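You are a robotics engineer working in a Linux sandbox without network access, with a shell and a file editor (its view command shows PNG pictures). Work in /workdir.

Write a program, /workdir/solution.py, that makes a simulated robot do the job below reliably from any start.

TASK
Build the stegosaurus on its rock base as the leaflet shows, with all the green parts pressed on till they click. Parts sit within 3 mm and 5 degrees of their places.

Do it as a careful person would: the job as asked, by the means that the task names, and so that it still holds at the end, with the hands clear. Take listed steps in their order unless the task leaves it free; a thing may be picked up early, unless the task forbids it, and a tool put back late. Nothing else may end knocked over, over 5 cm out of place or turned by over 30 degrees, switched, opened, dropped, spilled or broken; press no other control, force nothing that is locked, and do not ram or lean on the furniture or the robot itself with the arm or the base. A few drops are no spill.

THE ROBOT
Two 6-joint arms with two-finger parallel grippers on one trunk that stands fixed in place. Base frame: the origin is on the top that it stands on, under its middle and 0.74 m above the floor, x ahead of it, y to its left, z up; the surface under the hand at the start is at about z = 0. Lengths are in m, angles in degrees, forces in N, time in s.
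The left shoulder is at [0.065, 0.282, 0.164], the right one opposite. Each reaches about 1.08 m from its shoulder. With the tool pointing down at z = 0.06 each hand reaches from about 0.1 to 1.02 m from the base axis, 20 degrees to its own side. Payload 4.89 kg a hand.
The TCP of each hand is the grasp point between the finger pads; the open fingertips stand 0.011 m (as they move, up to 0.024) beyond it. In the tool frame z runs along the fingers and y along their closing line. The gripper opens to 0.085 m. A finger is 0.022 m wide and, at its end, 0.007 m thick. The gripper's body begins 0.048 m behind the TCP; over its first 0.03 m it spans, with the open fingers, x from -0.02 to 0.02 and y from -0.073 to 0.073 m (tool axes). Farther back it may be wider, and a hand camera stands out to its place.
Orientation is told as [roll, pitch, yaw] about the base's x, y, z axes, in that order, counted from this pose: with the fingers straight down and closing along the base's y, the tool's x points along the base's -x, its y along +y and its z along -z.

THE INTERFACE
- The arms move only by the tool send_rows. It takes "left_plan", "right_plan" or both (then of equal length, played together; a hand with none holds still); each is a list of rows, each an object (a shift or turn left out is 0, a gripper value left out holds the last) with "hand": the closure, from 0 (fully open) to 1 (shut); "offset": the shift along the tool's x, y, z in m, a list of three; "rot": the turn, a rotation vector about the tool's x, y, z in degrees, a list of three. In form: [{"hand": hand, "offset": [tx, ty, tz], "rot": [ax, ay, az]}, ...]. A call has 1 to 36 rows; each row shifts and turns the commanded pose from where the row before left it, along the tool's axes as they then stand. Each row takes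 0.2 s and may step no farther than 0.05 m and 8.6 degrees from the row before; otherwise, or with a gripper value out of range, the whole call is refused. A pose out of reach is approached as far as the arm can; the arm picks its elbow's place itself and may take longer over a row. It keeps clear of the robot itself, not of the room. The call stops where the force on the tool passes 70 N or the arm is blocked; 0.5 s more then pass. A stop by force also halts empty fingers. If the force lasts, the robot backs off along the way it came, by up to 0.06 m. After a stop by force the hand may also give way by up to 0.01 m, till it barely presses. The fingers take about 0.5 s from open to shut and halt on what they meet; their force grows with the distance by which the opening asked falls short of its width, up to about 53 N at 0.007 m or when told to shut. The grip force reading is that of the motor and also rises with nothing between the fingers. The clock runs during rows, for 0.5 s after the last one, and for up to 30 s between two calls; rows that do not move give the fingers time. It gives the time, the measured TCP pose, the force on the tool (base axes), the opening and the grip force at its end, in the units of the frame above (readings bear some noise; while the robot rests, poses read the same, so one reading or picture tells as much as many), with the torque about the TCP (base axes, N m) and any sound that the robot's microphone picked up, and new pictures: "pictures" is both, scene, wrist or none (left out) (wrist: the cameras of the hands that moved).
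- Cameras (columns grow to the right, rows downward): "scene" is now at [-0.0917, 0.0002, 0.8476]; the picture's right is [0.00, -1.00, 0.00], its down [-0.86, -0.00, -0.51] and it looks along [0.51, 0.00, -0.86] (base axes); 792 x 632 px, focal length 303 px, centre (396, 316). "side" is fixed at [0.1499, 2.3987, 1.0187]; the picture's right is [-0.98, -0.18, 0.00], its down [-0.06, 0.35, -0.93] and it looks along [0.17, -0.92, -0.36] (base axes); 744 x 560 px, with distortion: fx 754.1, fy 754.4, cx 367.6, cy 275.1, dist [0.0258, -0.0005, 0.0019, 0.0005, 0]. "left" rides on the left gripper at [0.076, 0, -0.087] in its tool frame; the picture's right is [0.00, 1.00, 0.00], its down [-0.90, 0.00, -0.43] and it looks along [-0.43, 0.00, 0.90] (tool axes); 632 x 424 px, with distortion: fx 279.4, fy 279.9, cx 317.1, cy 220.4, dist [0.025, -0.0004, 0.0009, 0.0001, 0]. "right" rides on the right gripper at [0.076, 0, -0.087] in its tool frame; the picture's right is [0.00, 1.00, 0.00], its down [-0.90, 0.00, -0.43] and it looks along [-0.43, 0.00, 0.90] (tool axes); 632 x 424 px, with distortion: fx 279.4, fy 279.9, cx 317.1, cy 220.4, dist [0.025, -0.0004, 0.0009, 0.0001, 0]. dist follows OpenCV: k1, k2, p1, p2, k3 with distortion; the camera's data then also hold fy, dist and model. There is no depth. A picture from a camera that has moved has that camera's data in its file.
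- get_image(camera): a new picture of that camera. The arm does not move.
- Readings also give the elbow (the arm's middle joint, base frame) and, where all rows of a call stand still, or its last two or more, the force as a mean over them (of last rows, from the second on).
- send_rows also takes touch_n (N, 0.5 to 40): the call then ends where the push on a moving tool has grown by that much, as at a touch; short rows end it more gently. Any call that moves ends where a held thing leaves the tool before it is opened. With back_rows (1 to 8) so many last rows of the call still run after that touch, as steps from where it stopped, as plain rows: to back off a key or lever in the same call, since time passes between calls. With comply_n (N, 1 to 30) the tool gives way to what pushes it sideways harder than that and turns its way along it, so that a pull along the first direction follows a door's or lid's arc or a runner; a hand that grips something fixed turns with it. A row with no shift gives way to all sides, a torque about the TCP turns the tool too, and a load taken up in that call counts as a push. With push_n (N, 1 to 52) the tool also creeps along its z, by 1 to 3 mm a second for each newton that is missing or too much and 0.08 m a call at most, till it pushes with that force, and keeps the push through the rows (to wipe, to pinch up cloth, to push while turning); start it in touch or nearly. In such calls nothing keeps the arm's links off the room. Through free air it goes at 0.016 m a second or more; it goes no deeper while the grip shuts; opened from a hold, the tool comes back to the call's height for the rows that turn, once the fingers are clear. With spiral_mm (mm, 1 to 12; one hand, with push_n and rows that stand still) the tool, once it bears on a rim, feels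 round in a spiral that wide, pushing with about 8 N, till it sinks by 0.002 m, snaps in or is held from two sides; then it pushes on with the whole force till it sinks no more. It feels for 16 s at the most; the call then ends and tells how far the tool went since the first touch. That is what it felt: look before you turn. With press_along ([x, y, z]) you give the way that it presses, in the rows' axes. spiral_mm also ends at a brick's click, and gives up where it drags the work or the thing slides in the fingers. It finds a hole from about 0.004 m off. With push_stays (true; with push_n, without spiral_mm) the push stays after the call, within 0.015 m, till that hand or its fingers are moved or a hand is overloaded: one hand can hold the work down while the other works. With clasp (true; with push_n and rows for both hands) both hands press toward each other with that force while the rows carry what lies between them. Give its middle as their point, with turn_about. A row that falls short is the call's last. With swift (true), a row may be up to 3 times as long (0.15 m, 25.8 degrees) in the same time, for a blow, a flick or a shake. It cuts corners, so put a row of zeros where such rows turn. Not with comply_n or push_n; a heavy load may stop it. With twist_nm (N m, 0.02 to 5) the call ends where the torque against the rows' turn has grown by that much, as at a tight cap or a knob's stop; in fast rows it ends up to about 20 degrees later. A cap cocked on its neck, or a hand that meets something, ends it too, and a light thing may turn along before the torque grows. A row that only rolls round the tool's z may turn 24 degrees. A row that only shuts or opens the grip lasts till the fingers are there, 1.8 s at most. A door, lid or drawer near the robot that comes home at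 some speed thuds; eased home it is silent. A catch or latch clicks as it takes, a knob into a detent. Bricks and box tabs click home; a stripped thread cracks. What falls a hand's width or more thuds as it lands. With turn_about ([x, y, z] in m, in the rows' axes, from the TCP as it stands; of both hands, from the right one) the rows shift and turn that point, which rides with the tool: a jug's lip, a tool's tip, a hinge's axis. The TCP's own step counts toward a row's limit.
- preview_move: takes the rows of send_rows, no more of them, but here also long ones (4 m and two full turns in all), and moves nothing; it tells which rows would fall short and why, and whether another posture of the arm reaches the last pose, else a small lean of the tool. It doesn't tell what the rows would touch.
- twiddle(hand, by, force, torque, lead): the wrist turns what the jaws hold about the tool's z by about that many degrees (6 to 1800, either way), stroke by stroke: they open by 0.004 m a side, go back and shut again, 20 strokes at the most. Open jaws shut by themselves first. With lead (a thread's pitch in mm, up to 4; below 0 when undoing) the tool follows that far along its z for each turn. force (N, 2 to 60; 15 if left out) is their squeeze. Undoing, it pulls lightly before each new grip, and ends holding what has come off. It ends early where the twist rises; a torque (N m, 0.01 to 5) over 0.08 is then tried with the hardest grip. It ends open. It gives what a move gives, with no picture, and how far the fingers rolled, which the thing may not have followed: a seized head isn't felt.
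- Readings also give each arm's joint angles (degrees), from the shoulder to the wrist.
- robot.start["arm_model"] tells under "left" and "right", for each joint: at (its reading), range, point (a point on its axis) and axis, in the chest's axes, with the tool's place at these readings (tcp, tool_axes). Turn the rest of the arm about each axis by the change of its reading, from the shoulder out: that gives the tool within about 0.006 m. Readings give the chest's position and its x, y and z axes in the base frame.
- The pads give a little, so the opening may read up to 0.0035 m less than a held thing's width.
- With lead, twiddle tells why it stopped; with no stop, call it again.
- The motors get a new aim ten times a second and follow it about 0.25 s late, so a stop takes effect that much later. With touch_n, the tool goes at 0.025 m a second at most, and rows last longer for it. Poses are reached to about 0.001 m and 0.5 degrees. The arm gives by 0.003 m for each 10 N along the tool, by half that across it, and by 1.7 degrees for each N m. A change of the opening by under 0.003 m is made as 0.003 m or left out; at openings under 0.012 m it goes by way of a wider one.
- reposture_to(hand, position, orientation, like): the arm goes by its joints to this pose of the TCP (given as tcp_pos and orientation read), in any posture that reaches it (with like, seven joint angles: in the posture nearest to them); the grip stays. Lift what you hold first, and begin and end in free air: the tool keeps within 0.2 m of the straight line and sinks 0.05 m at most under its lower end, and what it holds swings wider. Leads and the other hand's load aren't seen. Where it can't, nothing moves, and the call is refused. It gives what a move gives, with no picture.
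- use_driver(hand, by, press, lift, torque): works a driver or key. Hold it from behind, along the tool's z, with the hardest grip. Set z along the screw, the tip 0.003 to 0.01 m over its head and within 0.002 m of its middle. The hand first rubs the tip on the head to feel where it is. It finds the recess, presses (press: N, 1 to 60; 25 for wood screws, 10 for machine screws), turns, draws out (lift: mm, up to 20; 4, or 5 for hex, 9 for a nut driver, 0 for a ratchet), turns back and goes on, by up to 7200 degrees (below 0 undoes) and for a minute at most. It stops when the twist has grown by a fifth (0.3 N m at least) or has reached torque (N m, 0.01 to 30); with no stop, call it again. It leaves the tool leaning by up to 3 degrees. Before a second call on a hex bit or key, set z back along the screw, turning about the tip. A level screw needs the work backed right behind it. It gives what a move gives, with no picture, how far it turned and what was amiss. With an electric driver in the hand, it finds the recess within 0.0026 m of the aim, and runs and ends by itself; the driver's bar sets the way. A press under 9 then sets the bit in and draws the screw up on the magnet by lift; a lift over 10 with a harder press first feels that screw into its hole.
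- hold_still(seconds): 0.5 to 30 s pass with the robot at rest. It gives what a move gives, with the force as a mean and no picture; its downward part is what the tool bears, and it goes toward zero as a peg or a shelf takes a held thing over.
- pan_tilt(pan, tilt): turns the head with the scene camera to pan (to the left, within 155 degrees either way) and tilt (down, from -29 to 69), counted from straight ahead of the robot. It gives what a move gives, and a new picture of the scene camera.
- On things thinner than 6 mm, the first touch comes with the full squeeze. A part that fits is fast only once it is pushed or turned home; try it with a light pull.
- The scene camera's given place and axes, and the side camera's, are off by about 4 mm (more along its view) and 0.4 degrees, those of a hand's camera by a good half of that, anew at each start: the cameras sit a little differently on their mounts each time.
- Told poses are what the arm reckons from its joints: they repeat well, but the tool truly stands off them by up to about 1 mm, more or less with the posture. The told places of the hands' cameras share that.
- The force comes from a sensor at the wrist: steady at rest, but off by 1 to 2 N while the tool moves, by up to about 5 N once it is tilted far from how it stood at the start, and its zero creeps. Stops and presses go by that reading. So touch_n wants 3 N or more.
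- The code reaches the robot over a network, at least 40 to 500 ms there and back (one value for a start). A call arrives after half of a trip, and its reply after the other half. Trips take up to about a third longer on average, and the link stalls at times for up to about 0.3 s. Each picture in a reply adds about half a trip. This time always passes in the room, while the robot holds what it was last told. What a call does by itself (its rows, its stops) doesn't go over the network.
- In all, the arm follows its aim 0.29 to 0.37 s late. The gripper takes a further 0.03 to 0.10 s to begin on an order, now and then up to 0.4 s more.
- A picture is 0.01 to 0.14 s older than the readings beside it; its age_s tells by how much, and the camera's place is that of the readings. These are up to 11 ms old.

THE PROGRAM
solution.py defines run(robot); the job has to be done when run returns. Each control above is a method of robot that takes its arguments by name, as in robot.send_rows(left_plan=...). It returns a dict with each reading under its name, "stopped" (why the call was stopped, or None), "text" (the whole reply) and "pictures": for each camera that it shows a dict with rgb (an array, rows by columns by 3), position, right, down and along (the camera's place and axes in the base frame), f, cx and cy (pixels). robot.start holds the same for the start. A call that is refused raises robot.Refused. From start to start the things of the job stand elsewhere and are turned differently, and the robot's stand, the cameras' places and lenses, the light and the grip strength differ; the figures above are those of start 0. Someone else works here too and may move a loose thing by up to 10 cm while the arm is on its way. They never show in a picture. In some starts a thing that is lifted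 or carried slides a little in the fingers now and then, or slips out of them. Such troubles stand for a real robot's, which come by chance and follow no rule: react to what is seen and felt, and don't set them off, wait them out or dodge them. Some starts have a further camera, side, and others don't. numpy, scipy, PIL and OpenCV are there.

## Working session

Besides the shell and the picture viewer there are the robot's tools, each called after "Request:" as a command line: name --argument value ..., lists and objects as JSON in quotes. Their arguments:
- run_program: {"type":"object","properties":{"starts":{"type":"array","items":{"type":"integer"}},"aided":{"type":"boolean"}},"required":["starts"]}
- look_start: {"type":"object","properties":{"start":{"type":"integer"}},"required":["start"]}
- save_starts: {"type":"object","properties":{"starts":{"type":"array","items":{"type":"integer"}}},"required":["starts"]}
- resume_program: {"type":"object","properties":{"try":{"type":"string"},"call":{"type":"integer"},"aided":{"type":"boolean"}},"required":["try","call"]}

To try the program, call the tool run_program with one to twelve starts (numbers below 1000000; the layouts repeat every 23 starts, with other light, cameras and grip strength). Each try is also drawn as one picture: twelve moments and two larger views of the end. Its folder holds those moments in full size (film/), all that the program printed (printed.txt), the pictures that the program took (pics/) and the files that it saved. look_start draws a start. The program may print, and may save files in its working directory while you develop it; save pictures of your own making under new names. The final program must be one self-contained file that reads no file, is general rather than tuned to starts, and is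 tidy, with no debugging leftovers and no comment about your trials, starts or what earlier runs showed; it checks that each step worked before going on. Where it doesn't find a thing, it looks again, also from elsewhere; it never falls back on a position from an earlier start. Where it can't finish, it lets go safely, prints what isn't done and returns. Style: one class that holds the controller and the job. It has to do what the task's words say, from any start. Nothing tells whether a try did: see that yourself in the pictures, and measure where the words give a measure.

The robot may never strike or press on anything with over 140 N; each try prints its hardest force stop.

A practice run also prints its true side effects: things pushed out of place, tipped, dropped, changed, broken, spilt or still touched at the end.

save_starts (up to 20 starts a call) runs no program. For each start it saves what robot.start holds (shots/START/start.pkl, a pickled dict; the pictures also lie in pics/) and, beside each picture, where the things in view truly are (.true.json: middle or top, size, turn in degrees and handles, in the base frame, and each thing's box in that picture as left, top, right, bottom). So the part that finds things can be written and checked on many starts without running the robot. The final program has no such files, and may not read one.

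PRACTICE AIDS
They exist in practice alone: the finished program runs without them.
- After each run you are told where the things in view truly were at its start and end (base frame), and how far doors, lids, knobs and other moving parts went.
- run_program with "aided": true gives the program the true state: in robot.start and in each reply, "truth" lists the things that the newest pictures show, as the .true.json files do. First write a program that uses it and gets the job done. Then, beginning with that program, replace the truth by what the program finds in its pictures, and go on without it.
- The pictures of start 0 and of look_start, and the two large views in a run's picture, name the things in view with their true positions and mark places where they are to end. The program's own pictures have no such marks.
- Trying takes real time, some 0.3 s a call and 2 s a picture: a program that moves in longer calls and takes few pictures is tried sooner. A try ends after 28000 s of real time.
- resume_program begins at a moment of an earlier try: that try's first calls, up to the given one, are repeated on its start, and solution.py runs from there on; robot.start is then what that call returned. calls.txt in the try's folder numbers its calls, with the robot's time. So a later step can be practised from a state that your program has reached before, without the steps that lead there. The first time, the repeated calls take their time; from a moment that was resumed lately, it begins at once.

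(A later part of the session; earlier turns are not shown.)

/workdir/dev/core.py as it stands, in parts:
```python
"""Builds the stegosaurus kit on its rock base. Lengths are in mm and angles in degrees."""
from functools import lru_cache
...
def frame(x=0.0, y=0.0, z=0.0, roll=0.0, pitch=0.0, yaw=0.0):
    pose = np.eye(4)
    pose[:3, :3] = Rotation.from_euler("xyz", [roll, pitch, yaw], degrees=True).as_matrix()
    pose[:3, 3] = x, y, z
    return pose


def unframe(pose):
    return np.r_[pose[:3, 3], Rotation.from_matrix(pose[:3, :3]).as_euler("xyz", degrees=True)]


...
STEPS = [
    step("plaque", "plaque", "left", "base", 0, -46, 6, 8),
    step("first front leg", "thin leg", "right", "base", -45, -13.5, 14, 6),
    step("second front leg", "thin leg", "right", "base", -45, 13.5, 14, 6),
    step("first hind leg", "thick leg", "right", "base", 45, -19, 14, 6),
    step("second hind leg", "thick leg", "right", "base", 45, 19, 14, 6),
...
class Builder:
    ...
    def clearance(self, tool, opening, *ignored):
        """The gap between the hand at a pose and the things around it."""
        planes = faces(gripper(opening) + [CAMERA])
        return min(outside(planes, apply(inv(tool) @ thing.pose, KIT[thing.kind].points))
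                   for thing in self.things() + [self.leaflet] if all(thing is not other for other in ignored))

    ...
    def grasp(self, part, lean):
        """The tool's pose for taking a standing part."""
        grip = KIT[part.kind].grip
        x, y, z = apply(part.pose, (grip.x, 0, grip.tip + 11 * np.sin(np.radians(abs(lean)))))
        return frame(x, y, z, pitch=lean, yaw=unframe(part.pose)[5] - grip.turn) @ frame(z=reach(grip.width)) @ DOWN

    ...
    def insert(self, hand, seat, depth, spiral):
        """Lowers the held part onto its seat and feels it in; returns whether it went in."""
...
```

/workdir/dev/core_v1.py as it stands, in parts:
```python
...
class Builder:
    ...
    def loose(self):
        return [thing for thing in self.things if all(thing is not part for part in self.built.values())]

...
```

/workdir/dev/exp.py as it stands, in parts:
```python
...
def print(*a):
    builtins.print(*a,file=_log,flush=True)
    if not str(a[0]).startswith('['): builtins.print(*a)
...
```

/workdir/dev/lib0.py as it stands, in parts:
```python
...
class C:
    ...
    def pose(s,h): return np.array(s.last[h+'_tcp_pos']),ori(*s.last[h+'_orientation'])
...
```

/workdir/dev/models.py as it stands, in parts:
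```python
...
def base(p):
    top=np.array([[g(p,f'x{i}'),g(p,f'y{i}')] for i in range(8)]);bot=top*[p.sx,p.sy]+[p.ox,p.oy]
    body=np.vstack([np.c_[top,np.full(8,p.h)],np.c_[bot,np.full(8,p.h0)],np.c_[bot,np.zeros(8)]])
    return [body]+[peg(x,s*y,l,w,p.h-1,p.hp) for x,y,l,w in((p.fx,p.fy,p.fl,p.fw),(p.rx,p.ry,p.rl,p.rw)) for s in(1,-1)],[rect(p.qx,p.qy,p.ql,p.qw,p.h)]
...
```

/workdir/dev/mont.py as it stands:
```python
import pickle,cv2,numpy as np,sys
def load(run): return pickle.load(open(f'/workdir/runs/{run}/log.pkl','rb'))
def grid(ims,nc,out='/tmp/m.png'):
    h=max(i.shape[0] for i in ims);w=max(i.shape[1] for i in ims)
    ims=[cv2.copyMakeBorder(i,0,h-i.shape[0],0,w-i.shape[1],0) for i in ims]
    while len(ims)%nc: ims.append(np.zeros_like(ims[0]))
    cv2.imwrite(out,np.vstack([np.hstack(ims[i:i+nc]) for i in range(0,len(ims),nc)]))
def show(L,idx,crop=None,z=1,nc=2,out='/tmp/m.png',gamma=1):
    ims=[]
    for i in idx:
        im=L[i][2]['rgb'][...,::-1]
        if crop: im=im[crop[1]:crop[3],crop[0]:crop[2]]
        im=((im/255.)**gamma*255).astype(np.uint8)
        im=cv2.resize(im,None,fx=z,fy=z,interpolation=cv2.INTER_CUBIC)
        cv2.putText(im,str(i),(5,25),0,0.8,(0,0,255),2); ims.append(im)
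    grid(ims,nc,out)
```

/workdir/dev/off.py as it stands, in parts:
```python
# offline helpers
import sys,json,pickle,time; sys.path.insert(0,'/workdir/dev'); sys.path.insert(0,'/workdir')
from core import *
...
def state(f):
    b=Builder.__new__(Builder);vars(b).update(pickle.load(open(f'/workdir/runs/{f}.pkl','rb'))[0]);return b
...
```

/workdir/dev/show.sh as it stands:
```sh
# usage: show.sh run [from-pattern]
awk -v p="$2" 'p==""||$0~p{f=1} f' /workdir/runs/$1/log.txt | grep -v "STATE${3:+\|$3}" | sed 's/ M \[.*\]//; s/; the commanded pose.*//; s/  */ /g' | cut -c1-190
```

```bash
cd /workdir; sh dev/show.sh 028_start9 "===== head" "stock" | head -32; echo; grep -h "SLIDE\|Stopped" runs/028_start{21,22,19,15,4,6,3,9}/log.txt; echo; sh dev/show.sh 028_start19 "===== plaque" "agree" | head -30
```

```text
[217 416] ===== head
[222 424] best back 0.74 [455.33 -17.04 74.57 0.25 -0.08 67.38] d [-0.53 0.56 0.57 0.25 -0.08 -0.35]
[224 428] push left 8 [ 473.7 26.3 128.1 -0.1 -15.2 -112.3] F [-2.5, 1.3, 7.7] open 0.0
[225 431] push left 50 [ 473.7 26.5 128. 0.2 -15.5 -112.4] F [-10.4, 4.3, 48.2] open 0.0
[228 435] grasp (0, 38) gap 154.2
[229 437] fit head 0.83 [ 325.37 -421.44 -0.08 0.18 0.01 95.79] d [ 0.11 0.07 0.18 0.1 -0.01 0.11] 
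[229 437] fit head agree 0.81 [ 325.33 -421.32 -0.11 0.21 -0. 95.78] d [ 0.12 0.03 -0.02 0.03 -0.01 -0.01] 
[232 441] closed right w 24 open 24.0 off [-0.3 -0.15 -0.41 0.1 -0.2 -0.21]
[236 448] fit head held 0.71 [ -5.08 0.06 26.79 179.65 0.36 -179.94] d [ 0.47 -0.12 0.41 -0.63 -0.57 0.15] 
[236 448] best neck 0.86 [427.22 -82.52 74.36 0.04 0.03 67.53] d [-0.25 0.77 0.36 0.04 0.03 0.15]
[239 454] push right 6 [ 0.18 -0.15 4.41 -0.05 -0.26 0. ] F [-2.5, 1.5, 6.6] open 24.0
[240 471] TEXT right the right tool went since the first touch: [0.0001, -0.0013, -0.0019]
[240 471] spiral right 8 [-0.42 -0.88 3.02 0.05 -1.46 -1.9 ] F [-5.7, 22.1, 4.9] open 24.0
[241 473] push right 1 [-0.84 -1.08 3.01 -0.05 -1.36 -2. ] F [-2.9, 20.9, 2.1] open 24.0
[245 478] fit head held 0.42 [ -6.05 0.28 27.34 -179.54 -1.5 179.66] d [ 0.97 0.23 -0.55 0.82 1.86 0.41] 
[245 478] best head held 0.44 [ -7.14 -0.39 27.98 179.47 0.76 -178.98] d [ 1.1 -0.68 -0.61 -0.96 -2.26 -1.34]
[245 478] best neck 0.27 [428.64 -78.66 73.54 0.03 -0.11 68.35] d [ 4.1 0.17 -0.82 -0.01 -0.13 0.82]
[248 482] fit head held 0.40 [ -6.51 0.98 27.74 -178.67 -4.78 179.08] d [ 0.47 0.69 -0.39 0.86 3.29 0.56] 
[248 482] best head held 0.48 [ -3.51 0.11 28.02 179.12 -13.07 -179.83] d [-2.98 -0.84 -0.51 -2.13 8.26 -1.27]
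[248 482] best neck 0.25 [430.29 -78.26 73.94 0.05 -0.06 67.38] d [ 5.1 -1.21 -0.42 0.01 -0.09 -0.15]
[251 488] fit head held 0.36 [ -6.81 0.99 27.61 -176.82 -6.2 178.73] d [0.28 0.01 0.16 1.82 1.43 0.32] 
[251 488] best head held 0.53 [ -1.78 0.59 29.19 -177.65 -21.69 178.79] d [-4.83 -0.41 -2.1 -0.94 15.46 -0.94]
[251 488] best neck 0.30 [423.85 -80.67 73.39 0.04 -0.05 67.23] d [ 0.42 3.83 -0.97 -0. -0.08 -0.3 ]
head, attempt 1: the neck is not to be seen on the model
[258 501] SETDOWN right
[262 507] TEXT right stopped in row 8 (right hand): the force on the tool changed by as much as was asked
[263 509] push right 1 [ 180.86 -164.89 -74.12 0.06 0.06 22.41] F [-0.4, 0.5, 0.0] open 24.0
[265 512] set [620.83 -45.86 5.27 0.06 0.06 89.94]
[267 516] STANDUP
[273 528] STRAY head [620.82 -59.6 15.29] 0.84 [621.48 -46.28 -1.17 0.05 0.19 89.35]
[273 528] fit head agree 0.82 [621.55 -46.3 -1.28 0.04 0.16 89.24] d [-0.01 -0.07 -0.11 -0.01 -0.03 -0.11] 
[273 528] fit head agree 0.85 [621.37 -46.38 -1.05 0.08 0.22 89.39] d [-0.1 0.11 0.11 0.03 0.03 0.04] 

[7 14] SLIDE [ 290. -140.    0.    0.    0.   86.] [284.8    0.71   0.     0.     0.    86.  ]
[468 949] SLIDE [283.   3.   0.   0.   0.  85.] [ 290. -140.    0.    0.    0.   86.]
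Stopped: the leaflet is out of reach
[7 13] SLIDE [292. -48.   0.   0.   0.  86.] [295.49   1.88   0.     0.     0.    86.  ]
[474 893] SLIDE [286.   0.   0.   0.   0.  85.] [292. -48.   0.   0.   0.  86.]
Stopped: the leaflet is out of reach
[7 13] SLIDE [275. -99.   0.   0.   0.  89.] [306.92  10.46   0.     0.     0.    89.  ]
[769 1031] SLIDE [298.   7.   0.   0.   0.  89.] [275. -99.   0.   0.   0.  89.]
[7 13] SLIDE [275.  -77.    0.    0.    0.   86.5] [249.33  -5.3    0.     0.     0.    86.5 ]
[472 857] SLIDE [263.  -5.   0.   0.   0.  86.] [275.  -77.    0.    0.    0.   86.5]
[7 13] SLIDE [ 312.  -125.     0.     0.     0.    88.5] [315.14  -5.04   0.     0.     0.    88.5 ]
[470 860] SLIDE [308.   -4.    0.    0.    0.   88.5] [ 312.  -125.     0.     0.     0.    88.5]
[7 14] SLIDE [263. -91.   0.   0.   0.  93.] [288.25   0.45   0.     0.     0.    93.  ]
Stopped: the hind orange plate could not be fitted
[511 1007] SLIDE [284.  -2.   0.   0.   0.  93.] [263. -91.   0.   0.   0.  93.]
[7 13] SLIDE [283.  -26.    0.    0.    0.   96.5] [311.68 -12.67   0.     0.     0.    96.5 ]
Stopped: the head could not be fitted
[857 1610] SLIDE [310. -10.   0.   0.   0.  96.] [283.  -26.    0.    0.    0.   96.5]

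[43 85] ===== plaque
[45 90] best rack 0.91 [563.72 302.74 1.31 0.07 0.03 108.7 ] d [0.51 0.52 1.31 0.07 0.03 0.45]
[46 90] grasp (0, 19) gap 4.5
[47 94] fit plaque 0.80 [623.82 217.88 6.38 0.3 -0.63 109.1 ] d [ 0.3 0.5 0.74 0.05 0. -0.32] 
[50 98] closed left w 5 open 4.8 off [ 0.07 0.36 -0.43 -0.1 -0.1 0.2 ]
[53 102] TEXT left stopped in row 12 (left hand): the held thing left the tool
plaque, attempt 1: the plaque slipped out of the fingers
[59 109] STANDUP
[65 120] STRAY plaque [508.6 -44.32 84.59] 0.76 [ 508.43 -50.18 16.41 -90. -0. -121.95]
[67 120] PINCH [ 508.43 -50.18 16.41 -90. -0. -121.95] tool [526.52 -61.46 35.38 -0. 0. -31.95] 52 hold [ -0. -18.97 21.31 180. -90. -90. ]
[71 130] closed left w 52 open 52.0 off [-0.18 0.06 -0.82 -0.2 -0.3 -0.25]
[72 131] HANDOVER
plaque, attempt 2: the hands cannot meet to pass the plaque
[278 150] SETDOWN left
[282 156] TEXT left stopped in row 9 (left hand): the force on the tool changed by as much as was asked
[283 158] push left 1 [380.03 17.37 2.56 -90.4 -0.31 -0.35] F [-0.3, 0.0, 0.6] open 52.0
[285 161] set [380.03 17.37 2.56 -90.4 -0.31 -0.35]
[287 164] STANDUP
[293 175] STRAY plaque [380.11 29.47 2.47] 0.85 [379.83 17.12 2.39 90.03 0. 179.9 ]
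[294 175] PINCH [379.83 17.12 2.39 90.03 0. 179.9 ] tool [379.87 40.06 23.26 -0. 45. 89.89] 52 hold [ 0. 20.88 22.92 0. -45.03 -90. ]
[298 189] closed left w 52 open 52.0 off [ 0.07 -0.33 0.01 -0.13 0. -0.08]
[299 190] SETDOWN left
[303 196] TEXT left stopped in row 9 (left hand): the force on the tool changed by as much as was asked
[304 198] push left 1 [ 379.74 29.53 0.45 0.22 0.32 -179.83] F [-0.4, -1.1, -0.6] open 52.0
[306 201] set [ 379.74 29.53 0.45 0.22 0.32 -179.83]
[312 211] STRAY plaque [379.67 29.58 12.55] 0.84 [ 380.21 29.06 -0.01 -0.04 0. -179.48]
[313 211] grasp (0, 19) gap 47.3
[315 218] fit plaque 0.84 [380.31 29.41 -0.87 -0.11 -0.03 0.69] d [ 0.11 0.35 -0.86 -0.11 -0.03 0.17] 
[318 222] closed left w 5 open 4.8 off [-0.1 0.17 -0.58 0.4 -0.1 -0.01]
[324 229] fit plaque held 0.88 [ -0.45 0.15 35.76 -179.62 0.93 179.79] d [ 0.6 0.1 0.01 0.09 -1. 0.23] 
```

```bash
cd /workdir; cat > /tmp/t_block.py <<'E'
import sys; sys.path.insert(0,'/workdir/dev')
from off import *
import glob
for n in range(23):
    things={}
    for f in glob.glob('shots/%d/pics/*.true.json'%n):
        for t in json.load(open(f))['things']: things[(t['name'],tuple(t['centre']))]=t
    b=state('028_start6/plaque'); b.rack=None; b.loose=[]; b.leaflet.pose=frame(0,0,yaw=90)
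    for t in things.values():
        c=1000*np.array(t['centre']); nm=t['name']
        if nm=='rock base': base=frame(c[0],c[1],yaw=t['yaw'])
        k=nm.replace(' back','').replace('tail ','')
        if k.endswith('plate') or k=='spike': b.loose.append(Record(kind=k,pose=frame(c[0],c[1],5.4,yaw=t['yaw'])))
    b.built={'base':Record(kind='base',pose=base,place=np.eye(4))}
    for s in STEPS:
        pl=b.built[s.parent].place@s.seat; b.built[s.name]=Record(kind=s.kind,place=pl,pose=base@pl)
    full=dict(b.built); out=[]
    for p in b.loose:
        last=max(i for i,s in enumerate(STEPS) if s.kind==p.kind); b.built={k:v for k,v in full.items() if k=='base' or k in [s.name for s in STEPS[:last]]}
        g=[min(b.clearance(frame(z=z)@b.grasp(p,l),14,p) for z in (0,20,40,60)) for l in (0,15,-15,30,-30)]
        if g[0]<4: out.append('%s(%d,%d) %s'%(p.kind[:3],*p.pose[:2,3],np.round(g).astype(int)))
    print(n,unframe(base)[[0,1,5]],len(b.loose),' '.join(out),flush=True)
E
python3 /tmp/t_block.py
```

```text
0 [516. -71.  69.] 9 
1 [472. -59.  72.] 9 
2 [472. -62.  68.] 9 
3 [531. -68.  97.] 9 ora(476,117) [-17 -15 -17 -12 -18] yel(546,152) [ -1 -11  11 -18  10] yel(487,165) [ -1 -16   6 -18   8]
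4 [530. -67. 117.] 9 
5 [485. -60. 118.] 9 
6 [496.  -1.  81.] 9 ora(546,184) [-17 -17 -17 -19 -13]
7 [501. -64.  71.] 9 
8 [457. -31. 103.] 9 
9 [457. -16.  67.] 9 ora(516,176) [-18 -18 -12 -18  -3]
10 [482. -61.  69.] 9 
11 [480. -34.  77.] 9 
12 [471. -81. 101.] 9 
13 [448. -28. 120.] 9 
14 [498. -42.  88.] 9 ora(512,142) [-13 -14 -11 -14  -9] yel(518,191) [  4  -9   8 -12  11]
15 [510. -15.  64.] 9 
16 [456. -39.  57.] 9 
17 [501. -64. 107.] 9 ora(466,138) [-17 -16  -6 -18   2]
18 [477. -41. 107.] 9 
19 [505. -43.  58.] 9 
20 [513. -71.  57.] 9 
21 [465. -49. 114.] 9 
22 [452. -21. 108.] 9 
```

```bash
cd /workdir; wc -l dev/*.py
```

```text
    47 dev/arm.py
   133 dev/ba.py
  1549 dev/core.py
   680 dev/core_v1.py
  1217 dev/core_v2.py
  1549 dev/core_v3.py
    12 dev/crop.py
    24 dev/exp.py
    10 dev/exp2.py
    26 dev/exp_drops.py
    21 dev/exp_rec.py
    50 dev/exp_trial.py
     7 dev/exp_whole.py
    49 dev/fit1.py
    11 dev/fit2.py
    39 dev/fit3.py
    19 dev/fit4.py
     5 dev/hdr.py
    37 dev/leaf.py
    38 dev/lib0.py
    30 dev/lib1.py
    94 dev/models.py
    16 dev/mont.py
    24 dev/off.py
    58 dev/show.py
    20 dev/stat.py
    94 dev/stray.py
    17 dev/sv.py
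    60 dev/tail.py
  5936 total
```

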